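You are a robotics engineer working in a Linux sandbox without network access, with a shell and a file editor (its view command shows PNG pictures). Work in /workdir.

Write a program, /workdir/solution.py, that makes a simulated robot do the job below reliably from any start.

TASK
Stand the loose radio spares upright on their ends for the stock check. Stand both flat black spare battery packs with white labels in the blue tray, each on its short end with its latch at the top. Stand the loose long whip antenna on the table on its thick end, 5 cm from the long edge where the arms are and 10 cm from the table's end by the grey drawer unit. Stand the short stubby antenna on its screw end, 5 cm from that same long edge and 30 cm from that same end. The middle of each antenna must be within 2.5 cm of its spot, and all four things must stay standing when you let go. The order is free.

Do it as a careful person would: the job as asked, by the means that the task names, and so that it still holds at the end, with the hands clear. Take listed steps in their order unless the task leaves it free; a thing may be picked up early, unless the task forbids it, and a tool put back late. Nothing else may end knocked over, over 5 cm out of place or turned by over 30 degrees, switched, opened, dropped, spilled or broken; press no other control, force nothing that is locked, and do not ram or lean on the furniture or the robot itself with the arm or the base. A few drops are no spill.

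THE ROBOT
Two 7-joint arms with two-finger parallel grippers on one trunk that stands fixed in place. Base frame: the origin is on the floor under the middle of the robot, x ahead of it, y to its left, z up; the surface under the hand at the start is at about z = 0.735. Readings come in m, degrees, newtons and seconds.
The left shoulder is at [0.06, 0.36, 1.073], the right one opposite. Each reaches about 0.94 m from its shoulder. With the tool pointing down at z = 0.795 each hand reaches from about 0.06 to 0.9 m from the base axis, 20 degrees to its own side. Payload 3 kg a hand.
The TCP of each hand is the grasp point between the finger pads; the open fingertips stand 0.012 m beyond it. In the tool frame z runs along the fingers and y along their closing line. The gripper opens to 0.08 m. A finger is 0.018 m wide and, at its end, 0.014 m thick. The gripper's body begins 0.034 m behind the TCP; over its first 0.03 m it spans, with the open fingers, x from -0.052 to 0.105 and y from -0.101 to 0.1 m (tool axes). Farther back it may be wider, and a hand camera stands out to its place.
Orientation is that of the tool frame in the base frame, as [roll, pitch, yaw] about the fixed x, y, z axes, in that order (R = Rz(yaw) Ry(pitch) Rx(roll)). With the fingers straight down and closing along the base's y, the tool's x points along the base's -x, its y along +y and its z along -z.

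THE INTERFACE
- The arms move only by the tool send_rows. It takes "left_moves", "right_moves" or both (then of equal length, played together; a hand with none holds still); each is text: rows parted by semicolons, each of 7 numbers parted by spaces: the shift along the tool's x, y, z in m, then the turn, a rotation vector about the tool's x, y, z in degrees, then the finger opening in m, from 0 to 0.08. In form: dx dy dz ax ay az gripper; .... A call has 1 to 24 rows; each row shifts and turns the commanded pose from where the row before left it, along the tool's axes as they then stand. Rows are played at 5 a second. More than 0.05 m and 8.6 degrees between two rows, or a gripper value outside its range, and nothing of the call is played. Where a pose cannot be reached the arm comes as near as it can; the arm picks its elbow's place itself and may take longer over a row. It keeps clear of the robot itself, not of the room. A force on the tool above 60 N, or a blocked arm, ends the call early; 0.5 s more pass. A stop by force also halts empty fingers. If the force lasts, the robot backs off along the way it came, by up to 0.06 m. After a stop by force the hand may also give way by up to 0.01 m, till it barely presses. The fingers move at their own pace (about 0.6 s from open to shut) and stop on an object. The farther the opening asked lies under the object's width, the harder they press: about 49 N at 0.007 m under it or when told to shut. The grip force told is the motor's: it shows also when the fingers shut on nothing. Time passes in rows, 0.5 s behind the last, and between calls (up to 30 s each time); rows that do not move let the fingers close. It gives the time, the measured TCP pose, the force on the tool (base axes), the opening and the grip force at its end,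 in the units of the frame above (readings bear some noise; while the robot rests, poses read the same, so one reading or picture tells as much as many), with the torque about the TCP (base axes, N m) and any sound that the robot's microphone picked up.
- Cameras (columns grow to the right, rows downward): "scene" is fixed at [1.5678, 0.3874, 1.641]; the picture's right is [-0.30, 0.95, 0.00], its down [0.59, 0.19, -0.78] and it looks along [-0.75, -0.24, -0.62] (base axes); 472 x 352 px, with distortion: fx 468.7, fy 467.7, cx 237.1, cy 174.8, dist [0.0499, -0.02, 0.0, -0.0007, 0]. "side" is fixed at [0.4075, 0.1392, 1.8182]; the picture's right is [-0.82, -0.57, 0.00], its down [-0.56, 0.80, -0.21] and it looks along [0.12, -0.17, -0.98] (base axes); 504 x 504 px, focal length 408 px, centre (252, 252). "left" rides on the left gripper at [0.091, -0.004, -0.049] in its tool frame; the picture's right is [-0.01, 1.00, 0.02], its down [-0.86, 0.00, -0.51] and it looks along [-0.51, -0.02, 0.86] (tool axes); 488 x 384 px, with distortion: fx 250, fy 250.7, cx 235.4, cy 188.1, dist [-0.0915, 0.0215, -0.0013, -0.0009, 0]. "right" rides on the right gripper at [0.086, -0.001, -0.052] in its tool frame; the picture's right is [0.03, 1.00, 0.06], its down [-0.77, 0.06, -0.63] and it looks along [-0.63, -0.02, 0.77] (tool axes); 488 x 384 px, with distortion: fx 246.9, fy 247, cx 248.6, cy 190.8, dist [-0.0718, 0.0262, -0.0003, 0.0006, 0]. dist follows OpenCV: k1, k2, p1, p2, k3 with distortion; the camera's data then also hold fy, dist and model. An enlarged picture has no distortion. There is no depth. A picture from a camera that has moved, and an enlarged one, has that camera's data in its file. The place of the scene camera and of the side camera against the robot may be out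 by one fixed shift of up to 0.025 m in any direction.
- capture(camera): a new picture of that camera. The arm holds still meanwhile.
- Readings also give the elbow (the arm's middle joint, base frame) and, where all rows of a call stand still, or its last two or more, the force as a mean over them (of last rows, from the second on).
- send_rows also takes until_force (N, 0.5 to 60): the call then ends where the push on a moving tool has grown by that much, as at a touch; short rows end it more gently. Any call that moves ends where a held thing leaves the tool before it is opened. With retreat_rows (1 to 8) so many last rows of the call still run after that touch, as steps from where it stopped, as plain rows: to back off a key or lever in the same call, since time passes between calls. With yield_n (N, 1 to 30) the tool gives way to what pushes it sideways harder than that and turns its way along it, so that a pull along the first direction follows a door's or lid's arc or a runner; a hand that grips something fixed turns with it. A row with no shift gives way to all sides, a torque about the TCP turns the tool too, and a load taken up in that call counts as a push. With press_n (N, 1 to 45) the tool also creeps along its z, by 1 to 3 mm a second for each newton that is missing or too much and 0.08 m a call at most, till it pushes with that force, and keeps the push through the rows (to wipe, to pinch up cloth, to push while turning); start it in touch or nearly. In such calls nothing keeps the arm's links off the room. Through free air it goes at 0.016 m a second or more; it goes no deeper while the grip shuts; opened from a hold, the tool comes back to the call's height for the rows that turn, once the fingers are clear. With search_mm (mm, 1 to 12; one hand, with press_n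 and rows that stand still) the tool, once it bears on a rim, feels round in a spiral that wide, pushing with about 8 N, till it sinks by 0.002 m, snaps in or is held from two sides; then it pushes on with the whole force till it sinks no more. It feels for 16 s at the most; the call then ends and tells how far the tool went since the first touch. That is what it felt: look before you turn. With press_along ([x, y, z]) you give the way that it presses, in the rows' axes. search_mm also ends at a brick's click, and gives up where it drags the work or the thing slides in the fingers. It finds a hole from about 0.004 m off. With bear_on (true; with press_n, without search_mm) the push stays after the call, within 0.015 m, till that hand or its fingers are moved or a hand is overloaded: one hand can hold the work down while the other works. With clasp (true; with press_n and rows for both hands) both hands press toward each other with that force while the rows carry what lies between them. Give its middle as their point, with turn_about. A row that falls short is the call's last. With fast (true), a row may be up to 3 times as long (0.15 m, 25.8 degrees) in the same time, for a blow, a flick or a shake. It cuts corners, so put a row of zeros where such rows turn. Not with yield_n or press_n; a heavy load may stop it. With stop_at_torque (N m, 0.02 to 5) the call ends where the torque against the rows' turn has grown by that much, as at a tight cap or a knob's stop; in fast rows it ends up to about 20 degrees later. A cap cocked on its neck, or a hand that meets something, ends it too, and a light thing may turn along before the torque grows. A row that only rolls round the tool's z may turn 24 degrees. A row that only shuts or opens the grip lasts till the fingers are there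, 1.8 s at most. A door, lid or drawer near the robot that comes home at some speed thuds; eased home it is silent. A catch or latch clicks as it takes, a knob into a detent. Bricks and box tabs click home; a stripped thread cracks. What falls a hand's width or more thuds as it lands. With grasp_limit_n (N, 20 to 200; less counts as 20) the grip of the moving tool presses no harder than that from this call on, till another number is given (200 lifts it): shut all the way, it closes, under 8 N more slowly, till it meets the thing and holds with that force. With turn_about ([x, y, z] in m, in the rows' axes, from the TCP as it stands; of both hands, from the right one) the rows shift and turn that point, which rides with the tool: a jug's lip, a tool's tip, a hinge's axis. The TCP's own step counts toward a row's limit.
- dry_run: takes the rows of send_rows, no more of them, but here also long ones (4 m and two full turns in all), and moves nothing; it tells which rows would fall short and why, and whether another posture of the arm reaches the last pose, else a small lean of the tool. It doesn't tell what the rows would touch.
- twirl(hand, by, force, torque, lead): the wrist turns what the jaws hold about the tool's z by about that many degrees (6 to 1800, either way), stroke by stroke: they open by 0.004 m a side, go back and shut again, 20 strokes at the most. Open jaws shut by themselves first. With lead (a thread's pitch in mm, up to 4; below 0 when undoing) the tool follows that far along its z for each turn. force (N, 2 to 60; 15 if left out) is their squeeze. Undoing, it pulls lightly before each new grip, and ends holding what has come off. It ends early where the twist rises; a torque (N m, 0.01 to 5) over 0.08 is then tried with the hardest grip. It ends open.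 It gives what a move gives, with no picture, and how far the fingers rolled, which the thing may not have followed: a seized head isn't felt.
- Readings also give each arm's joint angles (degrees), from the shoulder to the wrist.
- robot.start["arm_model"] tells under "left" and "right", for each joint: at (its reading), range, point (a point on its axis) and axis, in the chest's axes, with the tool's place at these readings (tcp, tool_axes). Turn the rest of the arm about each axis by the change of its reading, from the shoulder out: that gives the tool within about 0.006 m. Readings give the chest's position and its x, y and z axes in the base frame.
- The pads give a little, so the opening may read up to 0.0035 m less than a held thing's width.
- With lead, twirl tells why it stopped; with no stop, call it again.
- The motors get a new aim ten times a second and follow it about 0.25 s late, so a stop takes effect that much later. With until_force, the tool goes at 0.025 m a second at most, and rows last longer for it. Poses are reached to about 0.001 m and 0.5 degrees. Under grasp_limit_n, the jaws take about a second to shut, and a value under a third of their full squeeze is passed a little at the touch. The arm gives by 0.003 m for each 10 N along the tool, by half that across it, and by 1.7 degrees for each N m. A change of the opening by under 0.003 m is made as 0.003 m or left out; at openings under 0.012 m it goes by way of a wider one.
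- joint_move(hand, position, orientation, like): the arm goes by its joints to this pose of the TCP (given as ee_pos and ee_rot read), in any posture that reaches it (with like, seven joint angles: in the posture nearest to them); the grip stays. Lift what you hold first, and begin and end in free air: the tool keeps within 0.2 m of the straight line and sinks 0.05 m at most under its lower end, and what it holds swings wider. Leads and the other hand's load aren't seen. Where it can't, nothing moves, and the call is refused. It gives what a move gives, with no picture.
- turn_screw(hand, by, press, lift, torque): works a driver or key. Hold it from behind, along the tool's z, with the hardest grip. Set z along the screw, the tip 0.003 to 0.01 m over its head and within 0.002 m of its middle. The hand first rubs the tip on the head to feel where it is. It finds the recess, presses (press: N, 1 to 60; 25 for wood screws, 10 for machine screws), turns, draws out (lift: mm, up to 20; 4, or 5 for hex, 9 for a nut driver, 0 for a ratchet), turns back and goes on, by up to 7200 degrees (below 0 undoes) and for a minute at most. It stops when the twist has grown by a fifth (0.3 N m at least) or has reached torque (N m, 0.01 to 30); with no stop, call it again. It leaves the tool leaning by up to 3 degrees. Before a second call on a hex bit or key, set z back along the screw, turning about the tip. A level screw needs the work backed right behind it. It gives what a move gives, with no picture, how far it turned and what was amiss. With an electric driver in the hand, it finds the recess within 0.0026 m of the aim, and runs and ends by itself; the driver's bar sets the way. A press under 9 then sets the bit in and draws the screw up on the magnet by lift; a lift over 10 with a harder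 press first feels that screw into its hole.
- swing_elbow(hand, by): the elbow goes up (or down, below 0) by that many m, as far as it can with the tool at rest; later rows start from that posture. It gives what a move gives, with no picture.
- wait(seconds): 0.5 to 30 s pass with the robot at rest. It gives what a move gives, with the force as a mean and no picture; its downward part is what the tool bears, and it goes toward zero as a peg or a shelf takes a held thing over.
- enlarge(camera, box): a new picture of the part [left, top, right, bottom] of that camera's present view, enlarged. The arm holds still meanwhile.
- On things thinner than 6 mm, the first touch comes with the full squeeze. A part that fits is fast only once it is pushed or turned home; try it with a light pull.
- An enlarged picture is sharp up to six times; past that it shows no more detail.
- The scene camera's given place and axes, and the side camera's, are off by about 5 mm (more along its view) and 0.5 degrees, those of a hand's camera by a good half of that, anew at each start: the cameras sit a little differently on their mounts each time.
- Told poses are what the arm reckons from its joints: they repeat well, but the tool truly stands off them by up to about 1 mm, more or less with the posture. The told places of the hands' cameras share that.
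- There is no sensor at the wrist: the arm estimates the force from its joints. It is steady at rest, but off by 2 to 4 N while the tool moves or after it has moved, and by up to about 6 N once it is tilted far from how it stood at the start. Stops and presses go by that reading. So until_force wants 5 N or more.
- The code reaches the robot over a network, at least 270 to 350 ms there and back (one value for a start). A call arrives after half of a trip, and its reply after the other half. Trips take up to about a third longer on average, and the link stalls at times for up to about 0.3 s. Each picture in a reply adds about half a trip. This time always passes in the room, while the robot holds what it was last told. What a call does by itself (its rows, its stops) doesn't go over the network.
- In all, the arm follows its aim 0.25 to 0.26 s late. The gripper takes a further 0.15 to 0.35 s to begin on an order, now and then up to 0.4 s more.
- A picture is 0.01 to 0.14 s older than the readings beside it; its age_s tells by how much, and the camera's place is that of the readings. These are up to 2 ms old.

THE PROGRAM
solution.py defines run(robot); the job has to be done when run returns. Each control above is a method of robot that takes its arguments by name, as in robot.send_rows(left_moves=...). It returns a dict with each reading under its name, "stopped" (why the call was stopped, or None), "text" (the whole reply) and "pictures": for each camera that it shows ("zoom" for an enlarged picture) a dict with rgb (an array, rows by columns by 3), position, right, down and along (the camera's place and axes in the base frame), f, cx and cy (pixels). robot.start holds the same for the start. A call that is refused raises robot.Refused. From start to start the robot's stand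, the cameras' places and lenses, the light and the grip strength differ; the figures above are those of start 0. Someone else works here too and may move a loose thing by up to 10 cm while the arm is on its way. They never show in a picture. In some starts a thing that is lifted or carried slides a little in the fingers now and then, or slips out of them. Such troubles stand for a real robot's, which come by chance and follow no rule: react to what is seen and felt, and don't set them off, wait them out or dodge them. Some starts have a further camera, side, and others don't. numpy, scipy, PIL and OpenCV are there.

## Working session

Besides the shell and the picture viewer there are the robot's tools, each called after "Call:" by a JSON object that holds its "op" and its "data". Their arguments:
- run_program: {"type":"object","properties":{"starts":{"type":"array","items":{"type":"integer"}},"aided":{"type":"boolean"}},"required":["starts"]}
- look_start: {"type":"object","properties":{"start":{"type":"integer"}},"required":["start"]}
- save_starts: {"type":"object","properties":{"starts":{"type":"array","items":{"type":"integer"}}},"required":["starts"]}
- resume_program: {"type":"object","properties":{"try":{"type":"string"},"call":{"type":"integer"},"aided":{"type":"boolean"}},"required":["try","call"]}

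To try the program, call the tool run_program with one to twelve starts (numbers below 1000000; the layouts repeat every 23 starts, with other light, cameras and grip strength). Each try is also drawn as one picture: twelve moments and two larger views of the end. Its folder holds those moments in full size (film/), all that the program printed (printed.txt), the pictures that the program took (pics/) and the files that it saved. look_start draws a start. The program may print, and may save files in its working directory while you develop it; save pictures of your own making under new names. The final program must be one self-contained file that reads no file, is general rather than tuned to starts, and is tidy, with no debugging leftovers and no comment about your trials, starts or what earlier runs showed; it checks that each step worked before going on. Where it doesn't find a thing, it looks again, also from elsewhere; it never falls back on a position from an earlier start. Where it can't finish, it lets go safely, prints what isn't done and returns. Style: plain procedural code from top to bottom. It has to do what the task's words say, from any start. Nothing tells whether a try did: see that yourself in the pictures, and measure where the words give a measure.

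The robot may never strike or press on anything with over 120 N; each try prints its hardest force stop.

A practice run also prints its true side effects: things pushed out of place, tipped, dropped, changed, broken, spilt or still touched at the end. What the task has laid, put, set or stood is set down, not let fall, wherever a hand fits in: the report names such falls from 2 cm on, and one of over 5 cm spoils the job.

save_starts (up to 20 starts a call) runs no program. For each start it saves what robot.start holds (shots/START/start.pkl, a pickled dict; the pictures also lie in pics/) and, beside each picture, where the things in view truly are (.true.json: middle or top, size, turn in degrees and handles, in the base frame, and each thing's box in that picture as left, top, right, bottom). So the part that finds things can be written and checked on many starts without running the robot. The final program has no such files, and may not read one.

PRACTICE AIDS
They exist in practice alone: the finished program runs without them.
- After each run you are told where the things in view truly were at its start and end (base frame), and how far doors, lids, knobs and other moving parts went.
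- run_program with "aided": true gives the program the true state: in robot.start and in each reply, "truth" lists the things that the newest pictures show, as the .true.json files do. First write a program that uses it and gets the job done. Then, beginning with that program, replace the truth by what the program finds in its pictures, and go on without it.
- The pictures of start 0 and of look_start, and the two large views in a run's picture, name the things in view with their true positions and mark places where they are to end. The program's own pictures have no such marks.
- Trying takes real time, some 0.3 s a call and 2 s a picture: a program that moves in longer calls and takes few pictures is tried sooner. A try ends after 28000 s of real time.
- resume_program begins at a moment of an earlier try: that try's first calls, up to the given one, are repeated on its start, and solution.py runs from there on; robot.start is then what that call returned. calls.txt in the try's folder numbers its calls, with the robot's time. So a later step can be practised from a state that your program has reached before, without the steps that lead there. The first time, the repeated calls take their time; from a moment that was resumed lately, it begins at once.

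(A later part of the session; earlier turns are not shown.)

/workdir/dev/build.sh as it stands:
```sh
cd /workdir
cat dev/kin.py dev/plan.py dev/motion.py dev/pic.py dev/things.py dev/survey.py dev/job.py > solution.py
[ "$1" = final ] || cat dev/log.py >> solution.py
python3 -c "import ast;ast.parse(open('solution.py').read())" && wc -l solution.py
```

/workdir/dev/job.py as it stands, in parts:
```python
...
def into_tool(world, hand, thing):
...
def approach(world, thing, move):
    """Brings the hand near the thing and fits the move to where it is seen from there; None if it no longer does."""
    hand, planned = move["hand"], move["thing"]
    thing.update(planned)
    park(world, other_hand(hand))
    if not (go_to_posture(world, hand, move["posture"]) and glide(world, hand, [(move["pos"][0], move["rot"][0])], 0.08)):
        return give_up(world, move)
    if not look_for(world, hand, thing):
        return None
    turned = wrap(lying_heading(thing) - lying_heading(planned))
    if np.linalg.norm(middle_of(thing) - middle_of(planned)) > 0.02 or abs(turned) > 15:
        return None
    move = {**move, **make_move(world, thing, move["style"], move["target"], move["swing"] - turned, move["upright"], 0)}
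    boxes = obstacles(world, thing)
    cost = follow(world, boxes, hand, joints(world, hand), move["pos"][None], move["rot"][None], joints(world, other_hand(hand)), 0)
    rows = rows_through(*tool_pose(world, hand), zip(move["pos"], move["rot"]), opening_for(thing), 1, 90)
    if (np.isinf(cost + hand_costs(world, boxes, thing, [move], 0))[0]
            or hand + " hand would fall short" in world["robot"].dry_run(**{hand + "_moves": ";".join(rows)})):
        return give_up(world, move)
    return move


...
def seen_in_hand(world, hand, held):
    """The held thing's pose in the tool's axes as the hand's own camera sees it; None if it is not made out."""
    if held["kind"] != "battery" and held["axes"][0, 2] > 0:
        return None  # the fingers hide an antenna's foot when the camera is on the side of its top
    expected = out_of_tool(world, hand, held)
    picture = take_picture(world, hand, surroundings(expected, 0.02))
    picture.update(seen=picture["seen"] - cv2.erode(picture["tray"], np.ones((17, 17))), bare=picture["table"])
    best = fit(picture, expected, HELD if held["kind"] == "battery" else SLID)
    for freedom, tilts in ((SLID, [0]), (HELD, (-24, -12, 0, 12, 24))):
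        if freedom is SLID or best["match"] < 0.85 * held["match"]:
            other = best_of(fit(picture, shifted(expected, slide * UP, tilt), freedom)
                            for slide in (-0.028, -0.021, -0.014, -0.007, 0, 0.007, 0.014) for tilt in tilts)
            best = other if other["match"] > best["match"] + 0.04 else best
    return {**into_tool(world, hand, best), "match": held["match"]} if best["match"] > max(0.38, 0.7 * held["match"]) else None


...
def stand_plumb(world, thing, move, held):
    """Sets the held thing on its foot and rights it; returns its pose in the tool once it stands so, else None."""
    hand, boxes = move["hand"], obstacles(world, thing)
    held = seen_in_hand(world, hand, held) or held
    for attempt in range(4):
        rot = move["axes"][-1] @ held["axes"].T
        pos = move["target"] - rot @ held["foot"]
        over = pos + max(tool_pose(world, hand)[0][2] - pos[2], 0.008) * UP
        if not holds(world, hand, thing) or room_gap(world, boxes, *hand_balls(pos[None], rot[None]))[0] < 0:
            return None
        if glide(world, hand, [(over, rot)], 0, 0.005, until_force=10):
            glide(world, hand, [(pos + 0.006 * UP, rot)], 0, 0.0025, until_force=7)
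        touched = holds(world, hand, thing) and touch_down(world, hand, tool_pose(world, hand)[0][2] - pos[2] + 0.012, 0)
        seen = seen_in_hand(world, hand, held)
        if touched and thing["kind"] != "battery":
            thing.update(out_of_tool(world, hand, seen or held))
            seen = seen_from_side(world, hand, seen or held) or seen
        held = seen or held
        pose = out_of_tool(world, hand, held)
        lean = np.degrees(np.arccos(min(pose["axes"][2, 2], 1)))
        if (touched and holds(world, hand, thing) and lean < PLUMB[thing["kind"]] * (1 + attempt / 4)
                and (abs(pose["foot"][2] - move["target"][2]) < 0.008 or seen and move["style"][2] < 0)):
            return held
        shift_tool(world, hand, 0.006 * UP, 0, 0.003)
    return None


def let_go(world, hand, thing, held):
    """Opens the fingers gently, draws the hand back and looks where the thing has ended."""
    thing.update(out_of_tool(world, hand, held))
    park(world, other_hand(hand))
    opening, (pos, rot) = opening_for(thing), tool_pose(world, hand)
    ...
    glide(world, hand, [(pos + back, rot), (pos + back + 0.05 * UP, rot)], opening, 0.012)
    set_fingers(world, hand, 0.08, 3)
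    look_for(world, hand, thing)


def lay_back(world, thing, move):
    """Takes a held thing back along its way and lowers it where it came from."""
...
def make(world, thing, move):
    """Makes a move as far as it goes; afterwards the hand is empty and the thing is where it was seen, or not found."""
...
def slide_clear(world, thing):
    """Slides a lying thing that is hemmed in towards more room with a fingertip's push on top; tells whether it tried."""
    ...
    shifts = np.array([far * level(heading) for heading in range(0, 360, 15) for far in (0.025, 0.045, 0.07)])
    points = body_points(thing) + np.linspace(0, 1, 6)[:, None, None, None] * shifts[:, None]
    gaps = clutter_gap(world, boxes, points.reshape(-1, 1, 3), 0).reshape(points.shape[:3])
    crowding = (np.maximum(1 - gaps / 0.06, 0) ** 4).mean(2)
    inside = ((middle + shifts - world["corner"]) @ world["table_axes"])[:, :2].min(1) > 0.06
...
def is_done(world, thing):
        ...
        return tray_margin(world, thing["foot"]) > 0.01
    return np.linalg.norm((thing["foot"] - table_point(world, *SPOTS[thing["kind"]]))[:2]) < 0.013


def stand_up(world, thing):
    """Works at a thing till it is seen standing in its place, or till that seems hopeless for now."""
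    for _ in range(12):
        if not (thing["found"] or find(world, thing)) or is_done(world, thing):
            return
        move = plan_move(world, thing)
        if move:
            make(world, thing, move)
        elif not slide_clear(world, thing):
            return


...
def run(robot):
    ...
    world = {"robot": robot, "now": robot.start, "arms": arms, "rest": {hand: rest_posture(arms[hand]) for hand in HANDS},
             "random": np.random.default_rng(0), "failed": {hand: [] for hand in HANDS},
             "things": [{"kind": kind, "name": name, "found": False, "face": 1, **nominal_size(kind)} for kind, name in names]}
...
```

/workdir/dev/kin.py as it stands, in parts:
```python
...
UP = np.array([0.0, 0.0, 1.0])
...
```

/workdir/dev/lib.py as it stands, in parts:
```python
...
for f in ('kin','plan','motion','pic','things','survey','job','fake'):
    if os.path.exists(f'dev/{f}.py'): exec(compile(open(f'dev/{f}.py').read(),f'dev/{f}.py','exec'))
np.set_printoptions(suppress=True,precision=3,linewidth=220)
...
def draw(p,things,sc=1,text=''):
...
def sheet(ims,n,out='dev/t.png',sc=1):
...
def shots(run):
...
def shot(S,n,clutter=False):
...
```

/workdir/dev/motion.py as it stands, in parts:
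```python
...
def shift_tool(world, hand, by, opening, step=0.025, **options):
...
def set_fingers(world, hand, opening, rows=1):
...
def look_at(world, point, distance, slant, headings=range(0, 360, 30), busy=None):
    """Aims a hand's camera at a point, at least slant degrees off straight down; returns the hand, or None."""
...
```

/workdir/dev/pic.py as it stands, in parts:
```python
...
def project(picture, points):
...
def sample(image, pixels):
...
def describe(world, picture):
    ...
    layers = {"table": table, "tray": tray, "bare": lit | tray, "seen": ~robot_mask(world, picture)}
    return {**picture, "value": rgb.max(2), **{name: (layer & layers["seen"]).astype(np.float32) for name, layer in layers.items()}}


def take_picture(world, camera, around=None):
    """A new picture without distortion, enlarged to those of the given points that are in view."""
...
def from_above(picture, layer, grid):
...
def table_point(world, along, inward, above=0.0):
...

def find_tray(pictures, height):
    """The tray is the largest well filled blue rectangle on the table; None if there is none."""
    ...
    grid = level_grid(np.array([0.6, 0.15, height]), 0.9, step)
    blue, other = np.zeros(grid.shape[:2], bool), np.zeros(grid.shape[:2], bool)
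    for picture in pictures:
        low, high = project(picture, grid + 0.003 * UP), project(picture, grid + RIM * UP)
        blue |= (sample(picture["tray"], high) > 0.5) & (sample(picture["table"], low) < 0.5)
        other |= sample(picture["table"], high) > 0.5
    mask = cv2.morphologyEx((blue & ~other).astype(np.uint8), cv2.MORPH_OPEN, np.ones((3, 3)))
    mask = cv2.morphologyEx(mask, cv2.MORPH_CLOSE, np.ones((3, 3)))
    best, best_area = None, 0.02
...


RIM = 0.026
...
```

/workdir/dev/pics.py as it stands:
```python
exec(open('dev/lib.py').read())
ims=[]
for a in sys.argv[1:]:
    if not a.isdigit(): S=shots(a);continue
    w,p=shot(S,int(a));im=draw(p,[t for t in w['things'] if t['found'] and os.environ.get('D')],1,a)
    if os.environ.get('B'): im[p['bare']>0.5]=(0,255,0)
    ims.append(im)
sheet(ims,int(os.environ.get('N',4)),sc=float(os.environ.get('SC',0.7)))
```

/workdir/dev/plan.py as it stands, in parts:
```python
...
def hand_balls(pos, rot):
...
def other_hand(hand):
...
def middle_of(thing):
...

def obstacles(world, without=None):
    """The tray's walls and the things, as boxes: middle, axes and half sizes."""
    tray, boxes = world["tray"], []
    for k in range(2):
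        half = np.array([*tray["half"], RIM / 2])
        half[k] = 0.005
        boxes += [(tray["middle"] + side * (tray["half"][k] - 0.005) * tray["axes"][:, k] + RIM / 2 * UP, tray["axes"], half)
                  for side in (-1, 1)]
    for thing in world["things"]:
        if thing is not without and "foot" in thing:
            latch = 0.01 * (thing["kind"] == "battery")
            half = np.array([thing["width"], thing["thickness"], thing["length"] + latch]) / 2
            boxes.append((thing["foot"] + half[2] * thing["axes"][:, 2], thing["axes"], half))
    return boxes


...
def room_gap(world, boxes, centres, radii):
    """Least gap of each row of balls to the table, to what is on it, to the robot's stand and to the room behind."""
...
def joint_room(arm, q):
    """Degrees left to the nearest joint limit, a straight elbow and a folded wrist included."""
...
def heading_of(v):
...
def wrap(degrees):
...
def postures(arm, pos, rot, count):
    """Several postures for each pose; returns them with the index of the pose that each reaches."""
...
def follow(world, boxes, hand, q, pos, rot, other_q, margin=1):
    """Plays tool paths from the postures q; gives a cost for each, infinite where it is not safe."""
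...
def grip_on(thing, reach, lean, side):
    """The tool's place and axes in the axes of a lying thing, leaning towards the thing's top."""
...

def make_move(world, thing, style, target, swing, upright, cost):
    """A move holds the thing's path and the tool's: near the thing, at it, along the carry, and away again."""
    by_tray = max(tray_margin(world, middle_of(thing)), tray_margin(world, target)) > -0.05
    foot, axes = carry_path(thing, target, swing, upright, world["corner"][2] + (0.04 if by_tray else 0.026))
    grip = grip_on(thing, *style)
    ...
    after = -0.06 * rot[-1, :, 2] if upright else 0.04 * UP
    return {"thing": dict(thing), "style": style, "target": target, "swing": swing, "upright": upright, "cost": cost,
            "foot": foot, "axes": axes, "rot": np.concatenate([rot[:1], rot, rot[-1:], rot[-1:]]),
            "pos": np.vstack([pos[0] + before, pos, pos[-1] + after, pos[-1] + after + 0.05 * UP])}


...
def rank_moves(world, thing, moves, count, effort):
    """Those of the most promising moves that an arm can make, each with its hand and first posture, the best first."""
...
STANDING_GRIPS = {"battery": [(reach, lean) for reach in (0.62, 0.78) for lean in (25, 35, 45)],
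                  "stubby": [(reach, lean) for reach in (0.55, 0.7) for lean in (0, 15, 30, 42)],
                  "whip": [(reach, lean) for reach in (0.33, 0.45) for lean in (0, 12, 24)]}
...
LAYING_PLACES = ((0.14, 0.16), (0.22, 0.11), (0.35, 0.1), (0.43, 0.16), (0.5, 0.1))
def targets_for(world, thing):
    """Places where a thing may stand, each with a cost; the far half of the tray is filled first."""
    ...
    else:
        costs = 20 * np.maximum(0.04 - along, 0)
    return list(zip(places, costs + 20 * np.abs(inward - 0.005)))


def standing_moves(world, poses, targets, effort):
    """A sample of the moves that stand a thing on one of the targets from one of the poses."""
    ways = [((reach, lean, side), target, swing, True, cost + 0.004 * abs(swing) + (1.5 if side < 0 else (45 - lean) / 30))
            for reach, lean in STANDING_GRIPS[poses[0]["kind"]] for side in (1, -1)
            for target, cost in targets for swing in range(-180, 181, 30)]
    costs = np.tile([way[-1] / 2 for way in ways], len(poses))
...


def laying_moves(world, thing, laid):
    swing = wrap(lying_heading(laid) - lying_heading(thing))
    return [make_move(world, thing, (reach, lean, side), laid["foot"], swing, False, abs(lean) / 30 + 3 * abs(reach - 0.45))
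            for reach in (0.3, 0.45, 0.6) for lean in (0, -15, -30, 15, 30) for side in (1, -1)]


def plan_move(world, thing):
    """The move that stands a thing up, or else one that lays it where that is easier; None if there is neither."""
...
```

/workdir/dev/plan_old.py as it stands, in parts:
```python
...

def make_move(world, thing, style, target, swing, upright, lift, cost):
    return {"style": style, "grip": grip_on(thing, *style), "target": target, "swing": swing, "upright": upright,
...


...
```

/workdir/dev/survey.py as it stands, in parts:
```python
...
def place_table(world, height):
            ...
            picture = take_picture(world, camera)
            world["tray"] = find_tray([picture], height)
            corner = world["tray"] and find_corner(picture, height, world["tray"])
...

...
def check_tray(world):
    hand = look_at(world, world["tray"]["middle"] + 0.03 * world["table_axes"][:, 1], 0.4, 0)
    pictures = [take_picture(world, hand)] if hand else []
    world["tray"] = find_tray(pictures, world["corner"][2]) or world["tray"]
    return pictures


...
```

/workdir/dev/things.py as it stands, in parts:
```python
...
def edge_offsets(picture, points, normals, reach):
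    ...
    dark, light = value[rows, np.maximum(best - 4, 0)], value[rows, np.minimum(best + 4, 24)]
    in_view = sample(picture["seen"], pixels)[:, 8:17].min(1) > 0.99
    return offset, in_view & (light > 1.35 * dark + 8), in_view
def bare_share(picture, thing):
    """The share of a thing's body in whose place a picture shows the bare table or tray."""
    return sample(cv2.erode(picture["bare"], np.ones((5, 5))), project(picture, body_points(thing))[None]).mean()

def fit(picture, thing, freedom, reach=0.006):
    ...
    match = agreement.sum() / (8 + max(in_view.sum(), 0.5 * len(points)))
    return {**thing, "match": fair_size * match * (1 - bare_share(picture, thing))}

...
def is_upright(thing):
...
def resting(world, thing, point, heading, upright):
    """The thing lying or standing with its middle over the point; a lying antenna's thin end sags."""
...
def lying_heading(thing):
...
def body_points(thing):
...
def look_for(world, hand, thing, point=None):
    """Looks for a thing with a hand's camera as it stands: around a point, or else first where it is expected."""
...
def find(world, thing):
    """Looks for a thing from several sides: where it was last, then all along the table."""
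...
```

View /workdir/dev/t.png

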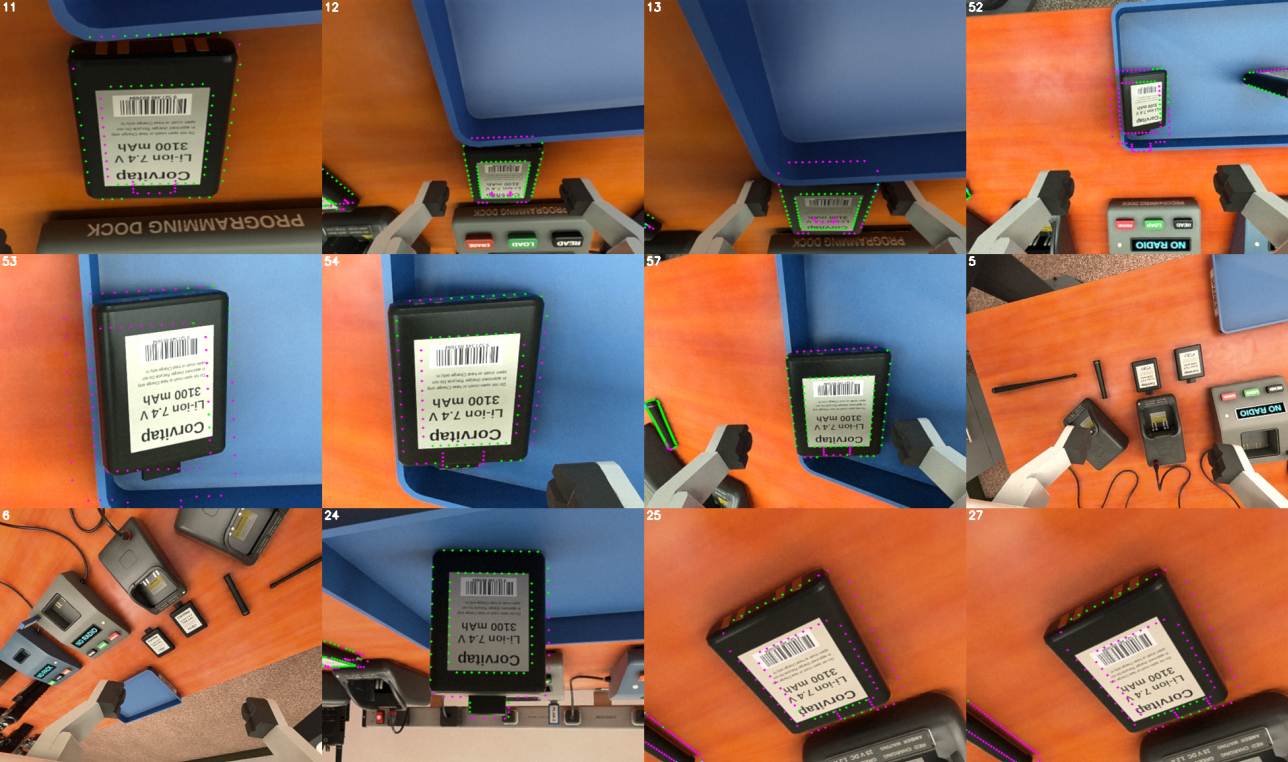

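```bash
cd /workdir && ls runs/013_start5 runs/013_start5/film; awk '/\.pic 40 /,/\.pic 51 /' runs/013_start5/log.txt | cut -c1-150 | grep -E 'look_for|let_go |seen_'; awk '/\.pic 28 /,/\.pic 35 /' runs/013_start7/log.txt | cut -c1-170; D=1 N=4 SC=0.66 python3 dev/pics.py '013*t5' 43 44 '013*t7' 27 28 29 30 31 32
```

```text
runs/013_start5:
calls.txt
clutter.npz
film
film.png
log.txt
pics
printed.txt
shots.pkl
solution.py

runs/013_start5/film:
00_0s.png
01_27s.png
02_52s.png
03_80s.png
04_105s.png
05_138s.png
06_168s.png
07_211s.png
08_266s.png
09_332s.png
10_416s.png
11_509s.png
 349.0     =seen_in_hand right (held grip[-0.001  0.009  0.068] lean30.2 yaw0.1) -> (held grip[-0.001  0.009  0.067] lean30.1 yaw-0.2)
 358.6     =seen_in_hand right (held grip[-0.001  0.009  0.067] lean30.1 yaw-0.2) -> (held grip[-0.001  0.009  0.067] lean30.1 yaw-0.1)
 358.6     =seen_from_side right (held grip[-0.001  0.009  0.067] lean30.1 yaw-0.1) -> (held grip[-0.001  0.009  0.067] lean30.3 yaw-0.1)
 358.6   let_go right (stubby [0.299 0.05  0.047] h78 t0.2 f1 m0.88 ) (held grip[-0.001  0.009  0.067] lean30.3 yaw-0.1)
 368.3     =look_for right (stubby [0.296 0.033 0.045] h78 t0.0 f1 m0.83 ) -> True
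 368.3   =let_go -> None
 387.0   =look_for right (stubby [0.298 0.045 0.046] h78 t0.0 f1 m0.89 ) -> True
 402.4     =seen_in_hand right (held grip[-0.001  0.007  0.065] lean42.0 yaw-0.1) -> (held grip[-0.001  0.008  0.065] lean42.0 yaw0.1)
 411.6     =seen_in_hand right (held grip[-0.001  0.008  0.065] lean42.0 yaw0.1) -> (held grip[-0.002  0.007  0.065] lean42.0 yaw0.1)
 411.6     =seen_from_side right (held grip[-0.002  0.007  0.065] lean42.0 yaw0.1) -> (held grip[-0.002  0.007  0.065] lean42.1 yaw0.1)
 411.6   let_go right (stubby [0.3   0.05  0.046] h78 t0.2 f1 m0.85 ) (held grip[-0.002  0.007  0.065] lean42.1 yaw0.1)
 201.9     .pic 28 left x1.5
 201.9     =seen_in_hand left (held grip[0.001 0.009 0.044] lean35.0 yaw-0.0) -> (held grip[-0.     0.008  0.044] lean34.3 yaw-0.2)
 211.2     .stop left [0.769 0.054 0.044] [-2.2, 2.1, 2.6] w 0.0577 6  row 16 (left hand): touch; the commanded pose now lies on the row's line, as far along as the tool 
 213.1     .stop left [0.769 0.054 0.044] [-2.3, 2.3, 3.0] w 0.0577 6  row 5 (left hand): touch; the commanded pose now lies on the row's line, as far along as the tool g
 213.1     =touch_down left 0.0187 0 -> True
 213.1     .pic 29 left x1.5
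 213.1     =seen_in_hand left (held grip[-0.     0.008  0.044] lean34.3 yaw-0.2) -> (held grip[ 0.002 -0.     0.05 ] lean28.9 yaw-0.4)
 224.3     .stop left [0.771 0.063 0.044] [-1.2, 1.8, 2.8] w 0.0577 6  row 23 (left hand): touch; the commanded pose now lies on the row's line, as far along as the tool 
 226.3     .stop left [0.771 0.063 0.044] [-0.8, 1.6, 3.1] w 0.0577 6  row 6 (left hand): touch; the commanded pose now lies on the row's line, as far along as the tool g
 226.3     =touch_down left 0.0178 0 -> True
 226.3     .pic 30 left x1.4
 226.3     =seen_in_hand left (held grip[ 0.002 -0.     0.05 ] lean28.9 yaw-0.4) -> None
 237.5     .stop left [0.771 0.064 0.044] [-1.4, -0.3, 3.8] w 0.0577 6  row 24 (left hand): touch; the commanded pose now lies on the row's line, as far along as the tool
 239.6     .stop left [0.771 0.064 0.044] [-1.4, -0.1, 3.8] w 0.0577 6  row 6 (left hand): touch; the commanded pose now lies on the row's line, as far along as the tool 
 239.6     =touch_down left 0.0189 0 -> True
 239.6     .pic 31 left x1.4
 239.6     =seen_in_hand left (held grip[ 0.002 -0.     0.05 ] lean28.9 yaw-0.4) -> None
 250.7     .stop left [0.772 0.064 0.044] [-2.3, 0.5, 2.8] w 0.0577 6  row 24 (left hand): touch; the commanded pose now lies on the row's line, as far along as the tool 
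 252.9     .stop left [0.771 0.064 0.044] [-2.0, 0.7, 2.7] w 0.0577 6  row 6 (left hand): touch; the commanded pose now lies on the row's line, as far along as the tool g
 252.9     =touch_down left 0.0184 0 -> True
 252.9     .pic 32 left x1.4
 252.9     =seen_in_hand left (held grip[ 0.002 -0.     0.05 ] lean28.9 yaw-0.4) -> None
 255.9   =stand_plumb -> None
 255.9   =give_up <left (0.62, 35, 1) sw-0 up1 c0.0 to[0.769 0.063 0.003]> -> None
 255.9   lay_back (battery [0.313 0.055 0.007] h88 t90.0 f1 m0.80 ) <left (0.62, 35, 1) sw-0 up1 c0.0 to[0.769 0.063 0.003]>
 287.6     .stop left [0.314 0.066 0.019] [0.8, 1.5, 1.6] w 0.0577 7  row 5 (left hand): touch; the commanded pose now lies on the row's line, as far along as the tool go
 287.6   =lay_back -> None
 287.6   let_go left (battery [0.313 0.055 0.007] h88 t90.0 f1 m0.80 ) (held grip[0.001 0.009 0.044] lean35.0 yaw-0.0)
 294.9     .pic 33 left x2.3
 294.9     .pic 34 left x1.0
 294.9     .pic 35 left x2.3
```

View /workdir/dev/t.png

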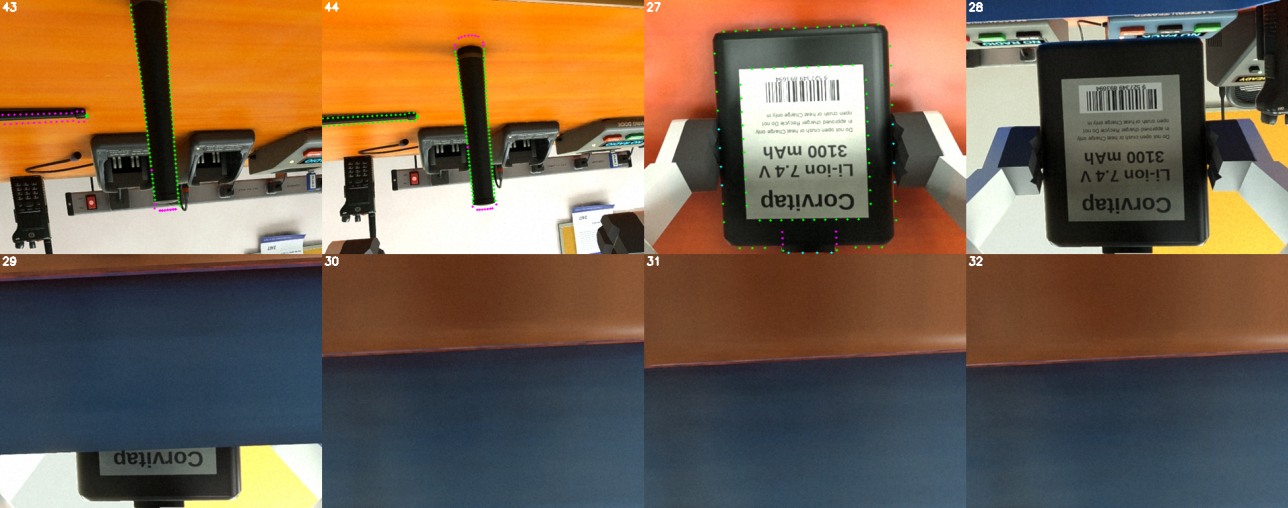

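```bash
cd /workdir && cat > dev/ed.py <<'E'
def ed(f,*pairs):
    s=open(f'dev/{f}.py').read()
    for a,b in zip(pairs[::2],pairs[1::2]):
        assert s.count(a)==1,(f,a,s.count(a))
        s=s.replace(a,b)
    open(f'dev/{f}.py','w').write(s)
E
python3 - <<'E'
exec(open('dev/ed.py').read())
ed('plan','''def obstacles(world, without=None):
    """The tray's walls and the things, as boxes: middle, axes and half sizes."""
    tray, boxes = world["tray"], []
    for k in range(2):
''','''def tray_walls(tray):
    """The tray's walls as boxes: middle, axes and half sizes."""
    boxes = []
    for k in range(2) if tray else ():
''','''                  for side in (-1, 1)]
    for thing in world["things"]:''','''                  for side in (-1, 1)]
    return boxes


def obstacles(world, without=None):
    boxes = tray_walls(world["tray"])
    for thing in world["things"]:''',
'def make_move(world, thing, style, target, swing, upright, cost):','def make_move(world, thing, style, target, swing, upright, lift, cost):',
'world["corner"][2] + (0.04 if by_tray else 0.026))','world["corner"][2] + lift + (0.04 if by_tray else 0.026))',
'''"upright": upright, "cost": cost,
            "foot": foot,''','''"upright": upright, "lift": lift,
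            "cost": cost, "foot": foot,''',
'''    ways = [((reach, lean, side), target, swing, True, cost + 0.004 * abs(swing) + (1.5 if side < 0 else (45 - lean) / 30))
            for reach, lean in STANDING_GRIPS[poses[0]["kind"]] for side in (1, -1)
            for target, cost in targets for swing in range(-180, 181, 30)]''','''    kind = poses[0]["kind"]
    ways = [((reach, lean, side), target, swing, True, lift, cost + 40 * lift + 0.004 * abs(swing) + (1.5 if side < 0 else 1.5 - lean / 30))
            for reach, lean in STANDING_GRIPS[kind] for side in (1, -1) for target, cost in targets
            for swing in range(-180, 181, 30) for lift in ((0, 0.075) if kind == "battery" else (0,))]''',
'swing, False, abs(lean) / 30','swing, False, 0, abs(lean) / 30',
'costs = 20 * np.maximum(0.04 - along, 0)','costs = 45 * np.maximum(0.05 - along, 0)')
ed('pic','''    return {**picture, "value": rgb.max(2), **{name: (layer & layers["seen"]).astype(np.float32) for name, layer in layers.items()}}
''','''    layers = {name: (layer & layers["seen"]).astype(np.float32) for name, layer in layers.items()}
    return {**picture, **layers, "value": rgb.max(2), "walls": tray_walls(world["tray"])}


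def in_sight(picture, points):
    """Which of the points no wall of the tray hides from the camera."""
    clear = np.ones(len(points), bool)
    for middle, axes, half in picture["walls"]:
        eye, rays = (picture["position"] - middle) @ axes, (points - picture["position"]) @ axes + 1e-12
        enter, leave = np.sort([(side * half - eye) / rays for side in (-1, 1)], 0)
        clear &= np.maximum(enter.max(1), 0) > np.minimum(leave.min(1), 0.97)
    return clear
''')
ed('things','''    in_view = sample(picture["seen"], pixels)[:, 8:17].min(1) > 0.99''','''    in_view = (sample(picture["seen"], pixels)[:, 8:17].min(1) > 0.99) & in_sight(picture, points)''',
'''    return sample(cv2.erode(picture["bare"], np.ones((5, 5))), project(picture, body_points(thing))[None]).mean()''',
'''    points = body_points(thing)
    bare = sample(cv2.erode(picture["bare"], np.ones((5, 5))), project(picture, points)[None])
    return np.mean(bare * in_sight(picture, points - 0.006 * UP))''',
'''"match": fair_size * match * (1 - bare_share(picture, thing))}''','''"match": fair_size * match * (1 - bare_share(picture, thing)), "shown": in_view.mean()}''')
ed('job','move["swing"] - turned, move["upright"], 0)}','move["swing"] - turned, move["upright"], move["lift"], 0)}',
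'''    picture.update(seen=picture["seen"] - cv2.erode(picture["tray"], np.ones((17, 17))), bare=picture["table"])
''','',
'''    return {**into_tool(world, hand, best), "match": held["match"]} if best["match"] > max(0.38, 0.7 * held["match"]) else None''',
'''    if best["match"] < max(0.38, 0.7 * held["match"]) or in_sight(picture, body_points(best)).mean() < 0.6:
        return None
    return {**into_tool(world, hand, best), "match": held["match"]}''',
'''    held = seen_in_hand(world, hand, held) or held
    for attempt in range(4):
''','''    for attempt in range(4):
        held = seen_in_hand(world, hand, held) or held
''',
'''        shift_tool(world, hand, 0.006 * UP, 0, 0.003)''','''        shift_tool(world, hand, (0.03 if thing["kind"] == "battery" else 0.006) * UP, 0, 0.004)''',
'''    set_fingers(world, hand, 0.08, 3)
    look_for(world, hand, thing)
''','''    set_fingers(world, hand, 0.08, 3)
    left_at = thing["foot"]
    if look_for(world, hand, thing) and is_upright(thing) and np.linalg.norm(thing["foot"] - left_at) < 0.025:
        thing["foot"] = left_at  # from so near, the camera tells the distance less well than the hand did
''',
'''    for _ in range(12):
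        if not (thing["found"] or find(world, thing)) or is_done(world, thing):
            return
        move = plan_move(world, thing)
        if move:
            make(world, thing, move)
        elif not slide_clear(world, thing):
            return
''','''    places = []
    for _ in range(12):
        if not (thing["found"] or find(world, thing)) or is_done(world, thing):
            return
        failures = sum(np.linalg.norm(middle_of(thing) - place) < 0.004 for place in places)
        places.append(middle_of(thing))
        aslant = abs(thing["axes"][2, 0]) > 0.12
        if failures > 6:
            return
        if failures % 3 == (0 if aslant else 2) and slide_clear(world, thing):
            continue
        move = plan_move(world, thing)
        if move:
            make(world, thing, move)
        elif not slide_clear(world, thing):
            return
''',
'''"random": np.random.default_rng(0),''','''"tray": None, "random": np.random.default_rng(0),''',
'[:2]) < 0.013','[:2]) < 0.015')
ed('things',', "shown": in_view.mean()}','}')
E
python3 - <<'E'
exec(open('/workdir/dev/lib.py').read())
S=shots('013*t8');w,p=shot(S,13);print(bare_share(p,[t for t in w['things'] if t['kind']=='battery'][0]),bare_share(p,w['things'][1]))
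S=shots('013*t7')
for n in (54,58,59,64): w,p=shot(S,n);print([np.degrees(np.arcsin(t['axes'][2])).round(1) for t in w['things'][:2]])
S=shots('013*t10');w,p=shot(S,25,True)
for k in (0,1):
  th=w['things'][k]
  if not is_upright(th):
    for _ in range(3):
        t0=time.time();m=plan_move(w,th);print(m and (m['hand'],m['style'],round(m['swing']),m['upright'],m['lift'],round(float(m['cost']),2),(m['target']-w['corner'])@w['table_axes']),'%.1fs'%(time.time()-t0))
        if not m or m['upright']: break
        th.update(foot=m['foot'][-1],axes=m['axes'][-1])
E
sh dev/build.sh
```

```text
0.0 0.0
[array([-0., -0., 90.]), array([-22.9,  67.1,   1.5])]
[array([-0., -0., 90.]), array([-24.4,  65.6,   0.2])]
[array([-0., -0., 90.]), array([-24.4,  65.6,   0.2])]
[array([-0., -0., 90.]), array([-24.4,  65.6,   0.2])]
None 9.5s
1406 solution.py
```

```bash
cd /workdir && cat > dev/t_np3.py <<'E'
__name__='x'
exec(open('dev/t_np2.py').read())
S=shots(sys.argv[1]);w,p=shot(S,int(sys.argv[2]),True);th=w['things'][int(sys.argv[3])]
uv=lambda p:(p-w['corner'])@w['table_axes']
H=heading_of(w['table_axes'][:,0])
for t in w['things']: print(t['kind'],t['axes'][2],uv(middle_of(t)),round(wrap(H-lying_heading(t))))
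if len(sys.argv)>4: w['things']=[th]
tg=targets_for(w,th)
places=[resting(w, th, table_point(w, *place), heading, False) for place in LAYING_PLACES for heading in range(0, 360, 30)]
for e in (1,3,8):
    t0=time.time();r=rank_moves(w,th,standing_moves(w,places,tg,e),200,e);print(e,len(r),time.time()-t0)
    for m in r[:25:5]: print('   ',m['hand'],m['style'],m['swing'],m['lift'],round(m['cost'],2),uv(middle_of(m['thing'])),round(wrap(H-lying_heading(m['thing']))),uv(m['target']),[(f['hand'],round(float(f['cost']),1)) for f in rank_moves(w,th,laying_moves(w,th,m['thing']),12,e)[:1]])
E
python3 dev/t_np3.py '013*t10' 25 1; python3 dev/t_np3.py '013*t10' 25 1 alone
```

```text
battery [-0.  0.  1.] [0.669 0.066 0.039] 105
battery [ 0.  1. -0.] [0.431 0.228 0.007] 90
stubby [ 0.002  1.    -0.018] [0.322 0.217 0.007] 90
whip [-0.     1.    -0.018] [0.155 0.193 0.006] 1
1 0 1.3496503829956055
3 0 4.024409294128418
8 1 10.253852128982544
    left (0.78, 45, 1) 60 0.075 14.84 [0.22  0.11  0.007] 16 [0.643 0.107 0.003] [('left', 2.7)]
battery [-0.  0.  1.] [0.669 0.066 0.039] 105
battery [ 0.  1. -0.] [0.431 0.228 0.007] 90
stubby [ 0.002  1.    -0.018] [0.322 0.217 0.007] 90
whip [-0.     1.    -0.018] [0.155 0.193 0.006] 1
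1 0 0.8779795169830322
3 149 2.941866159439087
    left (0.78, 25, -1) 0 0 5.06 [0.35  0.1   0.007] -14 [0.739 0.085 0.003] [('left', 0.8)]
    left (0.78, 35, 1) 30 0 5.21 [0.14  0.16  0.007] 106 [0.705 0.065 0.003] [('left', 0.9)]
    left (0.62, 25, -1) -90 0 5.47 [0.5   0.1   0.007] -74 [0.739 0.085 0.003] [('right', 1.2)]
    left (0.62, 25, -1) -90 0 5.72 [0.5   0.1   0.007] -74 [0.739 0.085 0.003] [('right', 1.2)]
    left (0.62, 25, -1) -30 0 5.8 [0.43  0.16  0.007] -14 [0.739 0.085 0.003] [('right', 1.4)]
8 1116 10.044767618179321
    left (0.78, 25, -1) -60 0 3.87 [0.5   0.1   0.007] -74 [0.739 0.085 0.003] [('right', 1.2)]
    left (0.78, 25, -1) -60 0 4.34 [0.5   0.1   0.007] -74 [0.739 0.085 0.003] [('right', 1.2)]
    left (0.62, 35, 1) 30 0 4.68 [0.35  0.1   0.007] 106 [0.705 0.065 0.003] [('left', 0.9)]
    left (0.78, 25, -1) 0 0 5.09 [0.22  0.11  0.007] -14 [0.739 0.085 0.003] [('left', 0.8)]
    left (0.78, 25, -1) 0 0 5.16 [0.22  0.11  0.007] -14 [0.739 0.085 0.003] [('left', 0.8)]
```

```bash
cd /workdir && cat > dev/t_np4.py <<'E'
exec(open('dev/lib.py').read())
S=shots(sys.argv[1]);w,p=shot(S,int(sys.argv[2]),True);th=w['things'][int(sys.argv[3])]
uv=lambda p:(p-w['corner'])@w['table_axes']
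H=heading_of(w['table_axes'][:,0]);w['things']=[th];boxes=obstacles(w,th);print(uv(w['tray']['middle']),w['tray']['half'],w['corner'])
def cell(pose,st,hand):
    g=grip_on(th,*st);pos=(pose['foot']+pose['axes']@g[0])[None];rot=(pose['axes']@g[1])[None]
    if room_gap(w,boxes,*hand_balls(pos,rot))[0]<0.004: return '  h '
    q,i=postures(w['arms'][hand],pos,rot,30)
    if not len(q): return '  r '
    if joint_room(w['arms'][hand],q).max()<4: return '  j '
    c=follow(w,boxes,hand,q,pos[i][:,None],rot[i][:,None],w['rest'][other_hand(hand)]).min()
    return '  g ' if np.isinf(c) else '%4.1f'%c
print(' '*22,' '.join('%4d'%h for h in range(-180,180,30)))
for u,v,up in eval(sys.argv[4]):
  for st in ((0.78,45,1),(0.78,35,1),(0.78,25,1),(0.78,25,-1)):
    print(u,v,'%13s'%(st,),' '.join(cell(resting(w,th,table_point(w,u,v),H-h,up),st,'left') for h in range(-180,180,30)))
E
python3 dev/t_np4.py '013*t10' 25 1 '((0.78,0.06,1),(0.76,0.1,1),(0.35,0.1,0))'
```

```text
[0.705 0.086 0.   ] [0.113 0.083] [ 0.204 -0.131  0.714]
                       -180 -150 -120  -90  -60  -30    0   30   60   90  120  150
0.78 0.06 (0.78, 45, 1)   h    h    h    h    h   1.1  1.1   h   1.9   h    h    h 
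0.78 0.06 (0.78, 35, 1)   h    h    h    h    h    h    h    h   1.3   h    h    h 
0.78 0.06 (0.78, 25, 1)   h    h    h    h    h    h    h    h   2.7   h    h    h 
0.78 0.06 (0.78, 25, -1)   h    h    h    h    h   0.1  0.0   h    h    h    h    h 
0.76 0.1 (0.78, 45, 1)   h    h    h    h    h    h   1.1   h    h    h    h    h 
0.76 0.1 (0.78, 35, 1)   h    h    h    h    h    h    h    h    h    h    h    h 
0.76 0.1 (0.78, 25, 1)   h    h    h    h    h    h    h    h    h    h    h    h 
0.76 0.1 (0.78, 25, -1)   h    h    h    h    h   1.4  0.0  0.6   h    h    h    h 
0.35 0.1 (0.78, 45, 1)  1.2  1.2  1.6  2.7  1.2  1.2  1.2  1.2  1.2  1.2  1.2  1.2
0.35 0.1 (0.78, 35, 1)  0.1  0.1  0.1  0.2  0.1  0.1  0.1  0.1  0.1  0.1  0.1  0.1
0.35 0.1 (0.78, 25, 1)  0.0  0.0  0.0  0.0  0.0  0.0  0.0  0.0  0.0  0.0  0.0  0.0
0.35 0.1 (0.78, 25, -1)  1.6  1.9  1.9  0.1  1.0  1.6  1.6  1.6  1.6  1.6  1.6  1.7
```

```bash
cd /workdir && grep -h corner runs/01[123]*/log.txt | awk '$1>20 && $1<110' | cut -c1-120 | awk '{print}' | grep -o 'tray.*' | sort | uniq -c | sort -k7 | awk '{$1="";print}' | paste - - - ; grep corner runs/013_start10/log.txt | head -5; python3 - <<'E'
exec(open('/workdir/dev/lib.py').read())
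S=shots('013*t10');ims=[]
for n in (3,7):
    w,p=shot(S,n);im=draw(p,[],1,str(n));ims.append(im);im=im.copy();im[p['tray']>.5]=(0,255,0);im[p['table']>.5]=(0,255,255);im[p['seen']<.5]//=2;ims.append(im)
sheet(ims,4,sc=0.66)
E
```

```text
 tray [0.705 0.086 0. ] [0.113 0.083]	 tray [0.724 0.079 0. ] [0.135 0.083]	 tray [0.727 0.084 0. ] [0.135 0.083]
 tray [0.722 0.091 0. ] [0.135 0.086]	 tray [0.725 0.087 0. ] [0.135 0.086]	 tray [0.724 0.078 0. ] [0.136 0.083]
 tray [0.716 0.077 0. ] [0.137 0.084]	 tray [0.726 0.087 0. ] [0.137 0.084]	 tray [0.728 0.085 0. ] [0.137 0.084]
 tray [0.728 0.089 0. ] [0.137 0.084]	 tray [0.742 0.081 0. ] [0.138 0.085]	 tray [0.746 0.082 0. ] [0.138 0.085]
 tray [0.75 0.095 0. ] [0.138 0.087]	 tray [0.756 0.069 0. ] [0.138 0.087]	 tray [0.736 0.065 0. ] [0.139 0.08 ]
 tray [0.743 0.091 0. ] [0.139 0.08 ]	 tray [0.752 0.077 0. ] [0.139 0.081]	 tray [0.753 0.078 0. ] [0.139 0.081]
 tray [0.735 0.097 0. ] [0.139 0.081]	 tray [0.741 0.082 0. ] [0.139 0.081]	 tray [0.752 0.089 0. ] [0.139 0.081]
 tray [0.698 0.064 0. ] [0.139 0.084]	 tray [0.699 0.063 0. ] [0.139 0.084]	 tray [0.742 0.093 0. ] [0.139 0.084]
 tray [0.743 0.093 0. ] [0.139 0.084]	 tray [0.741 0.086 0. ] [0.139 0.085]	 tray [0.741 0.088 0. ] [0.139 0.085]
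 tray [0.732 0.082 0. ] [0.139 0.086]	 tray [0.718 0.06 0. ] [0.14 0.081]	 tray [0.744 0.087 0. ] [0.14 0.081]
 tray [0.741 0.089 0. ] [0.14 0.087]	 tray [0.745 0.081 0. ] [0.14 0.087]	 tray [0.75 0.081 0. ] [0.141 0.086]
 tray [0.75 0.08 0. ] [0.141 0.086]	 tray [0.741 0.099 0. ] [0.141 0.087]	 tray [0.755 0.08 0. ] [0.141 0.087]
 tray [0.776 0.093 0. ] [0.141 0.087]	 tray [0.768 0.089 0. ] [0.142 0.087]	 tray [0.751 0.088 0. ] [0.143 0.087]
 tray [0.756 0.071 0. ] [0.143 0.087]	 tray [0.77 0.093 0. ] [0.143 0.087]	 tray [0.732 0.061 0. ] [0.144 0.085]
 tray [0.76 0.093 0. ] [0.144 0.085]	 tray [0.746 0.076 0. ] [0.145 0.087]	 tray [0.762 0.088 0. ] [0.145 0.087]
   0.0 corner [ 0.21  -0.121  0.735] 46.5 tray [0.724 0.089 0.   ] [0.135 0.078]
   5.6   corner [ 0.21  -0.121  0.735] 46.5 tray [0.724 0.089 0.   ] [0.135 0.078]
  33.0   corner [ 0.184 -0.122  0.714] 46.4 tray [0.743 0.091 0.   ] [0.139 0.08 ]
  33.0   corner [ 0.204 -0.131  0.714] 46.0 tray [0.736 0.065 0.   ] [0.139 0.08 ]
  71.0   corner [ 0.204 -0.131  0.714] 46.0 tray [0.705 0.086 0.   ] [0.113 0.083]
```

View /workdir/dev/t.png

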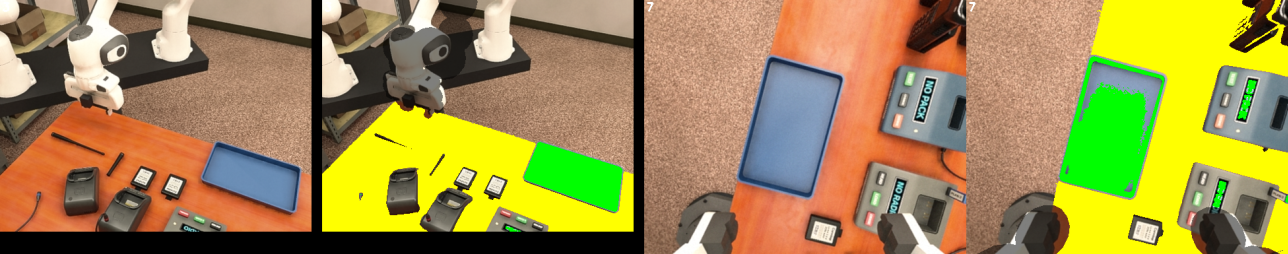

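```bash
cd /workdir && python3 - <<'E'
exec(open('dev/ed.py').read())
ed('pic','def find_tray(pictures, height):','def find_tray(picture, height):',
'''    blue, other = np.zeros(grid.shape[:2], bool), np.zeros(grid.shape[:2], bool)
    for picture in pictures:
        low, high = project(picture, grid + 0.003 * UP), project(picture, grid + RIM * UP)
        blue |= (sample(picture["tray"], high) > 0.5) & (sample(picture["table"], low) < 0.5)
        other |= sample(picture["table"], high) > 0.5
    mask = cv2.morphologyEx((blue & ~other).astype(np.uint8), cv2.MORPH_OPEN, np.ones((3, 3)))
''','''    blue = ndimage.binary_fill_holes(cv2.morphologyEx(picture["tray"], cv2.MORPH_CLOSE, np.ones((3, 3)))).astype(np.float32)
    blue = (sample(blue, project(picture, grid + RIM * UP)) > 0.5) & (from_above(picture, "table", grid + 0.003 * UP) < 0.5)
    mask = cv2.morphologyEx(blue.astype(np.uint8), cv2.MORPH_OPEN, np.ones((3, 3)))
''')
ed('survey','find_tray([picture], height)','find_tray(picture, height)',
'''    hand = look_at(world, world["tray"]["middle"] + 0.03 * world["table_axes"][:, 1], 0.4, 0)
    pictures = [take_picture(world, hand)] if hand else []
    world["tray"] = find_tray(pictures, world["corner"][2]) or world["tray"]
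    return pictures
''','''    """Looks at the tray with a hand's camera till it is seen whole; returns the pictures."""
    pictures = []
    for slant in (0, 20, 35):
        hand = look_at(world, world["tray"]["middle"] + 0.03 * world["table_axes"][:, 1], 0.4, slant)
        if hand:
            pictures.append(take_picture(world, hand))
            tray = find_tray(pictures[-1], world["corner"][2])
            if tray and np.all(tray["half"] > 0.92 * world["tray"]["half"]):
                world["tray"] = tray
                break
    return pictures
''')
E
python3 - <<'E'
exec(open('/workdir/dev/lib.py').read())
for r in sorted(glob.glob('runs/01[123]*')):
    S=shots(r[5:]);w,p=shot(S,7);t=find_tray(p,w['corner'][2]);w2,p2=shot(S,3);t2=find_tray(p2,w['corner'][2])
    print(r[5:],t and ((t['middle']-w['corner'])@w['table_axes'],t['half']),t2 and t2['half'])
E
sh dev/build.sh
```

```text
011_start0 (array([0.746, 0.082, 0.   ]), array([0.138, 0.085])) [0.138 0.087]
011_start12 (array([0.724, 0.079, 0.   ]), array([0.135, 0.083])) [0.139 0.084]
011_start18 (array([0.741, 0.088, 0.   ]), array([0.139, 0.085])) [0.139 0.081]
011_start2 (array([0.75 , 0.081, 0.   ]), array([0.141, 0.086])) [0.139 0.081]
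011_start22 (array([0.768, 0.089, 0.   ]), array([0.142, 0.087])) [0.141 0.087]
012_start12 (array([0.724, 0.078, 0.   ]), array([0.136, 0.083])) [0.139 0.084]
012_start18 (array([0.741, 0.086, 0.   ]), array([0.139, 0.085])) [0.139 0.081]
012_start2 (array([0.75, 0.08, 0.  ]), array([0.141, 0.086])) [0.139 0.081]
013_start10 (array([0.729, 0.086, 0.   ]), array([0.137, 0.083])) [0.139 0.08 ]
013_start3 (array([0.726, 0.087, 0.   ]), array([0.137, 0.084])) [0.137 0.084]
013_start4 (array([0.727, 0.084, 0.   ]), array([0.135, 0.083])) [0.14  0.081]
013_start5 (array([0.732, 0.082, 0.   ]), array([0.139, 0.086])) [0.141 0.087]
013_start6 (array([0.742, 0.081, 0.   ]), array([0.138, 0.085])) [0.144 0.085]
013_start7 (array([0.728, 0.085, 0.   ]), array([0.137, 0.084])) [0.135 0.086]
013_start8 (array([0.751, 0.088, 0.   ]), array([0.143, 0.087])) [0.145 0.087]
013_start9 (array([0.755, 0.08 , 0.   ]), array([0.141, 0.087])) [0.143 0.087]
1410 solution.py
```

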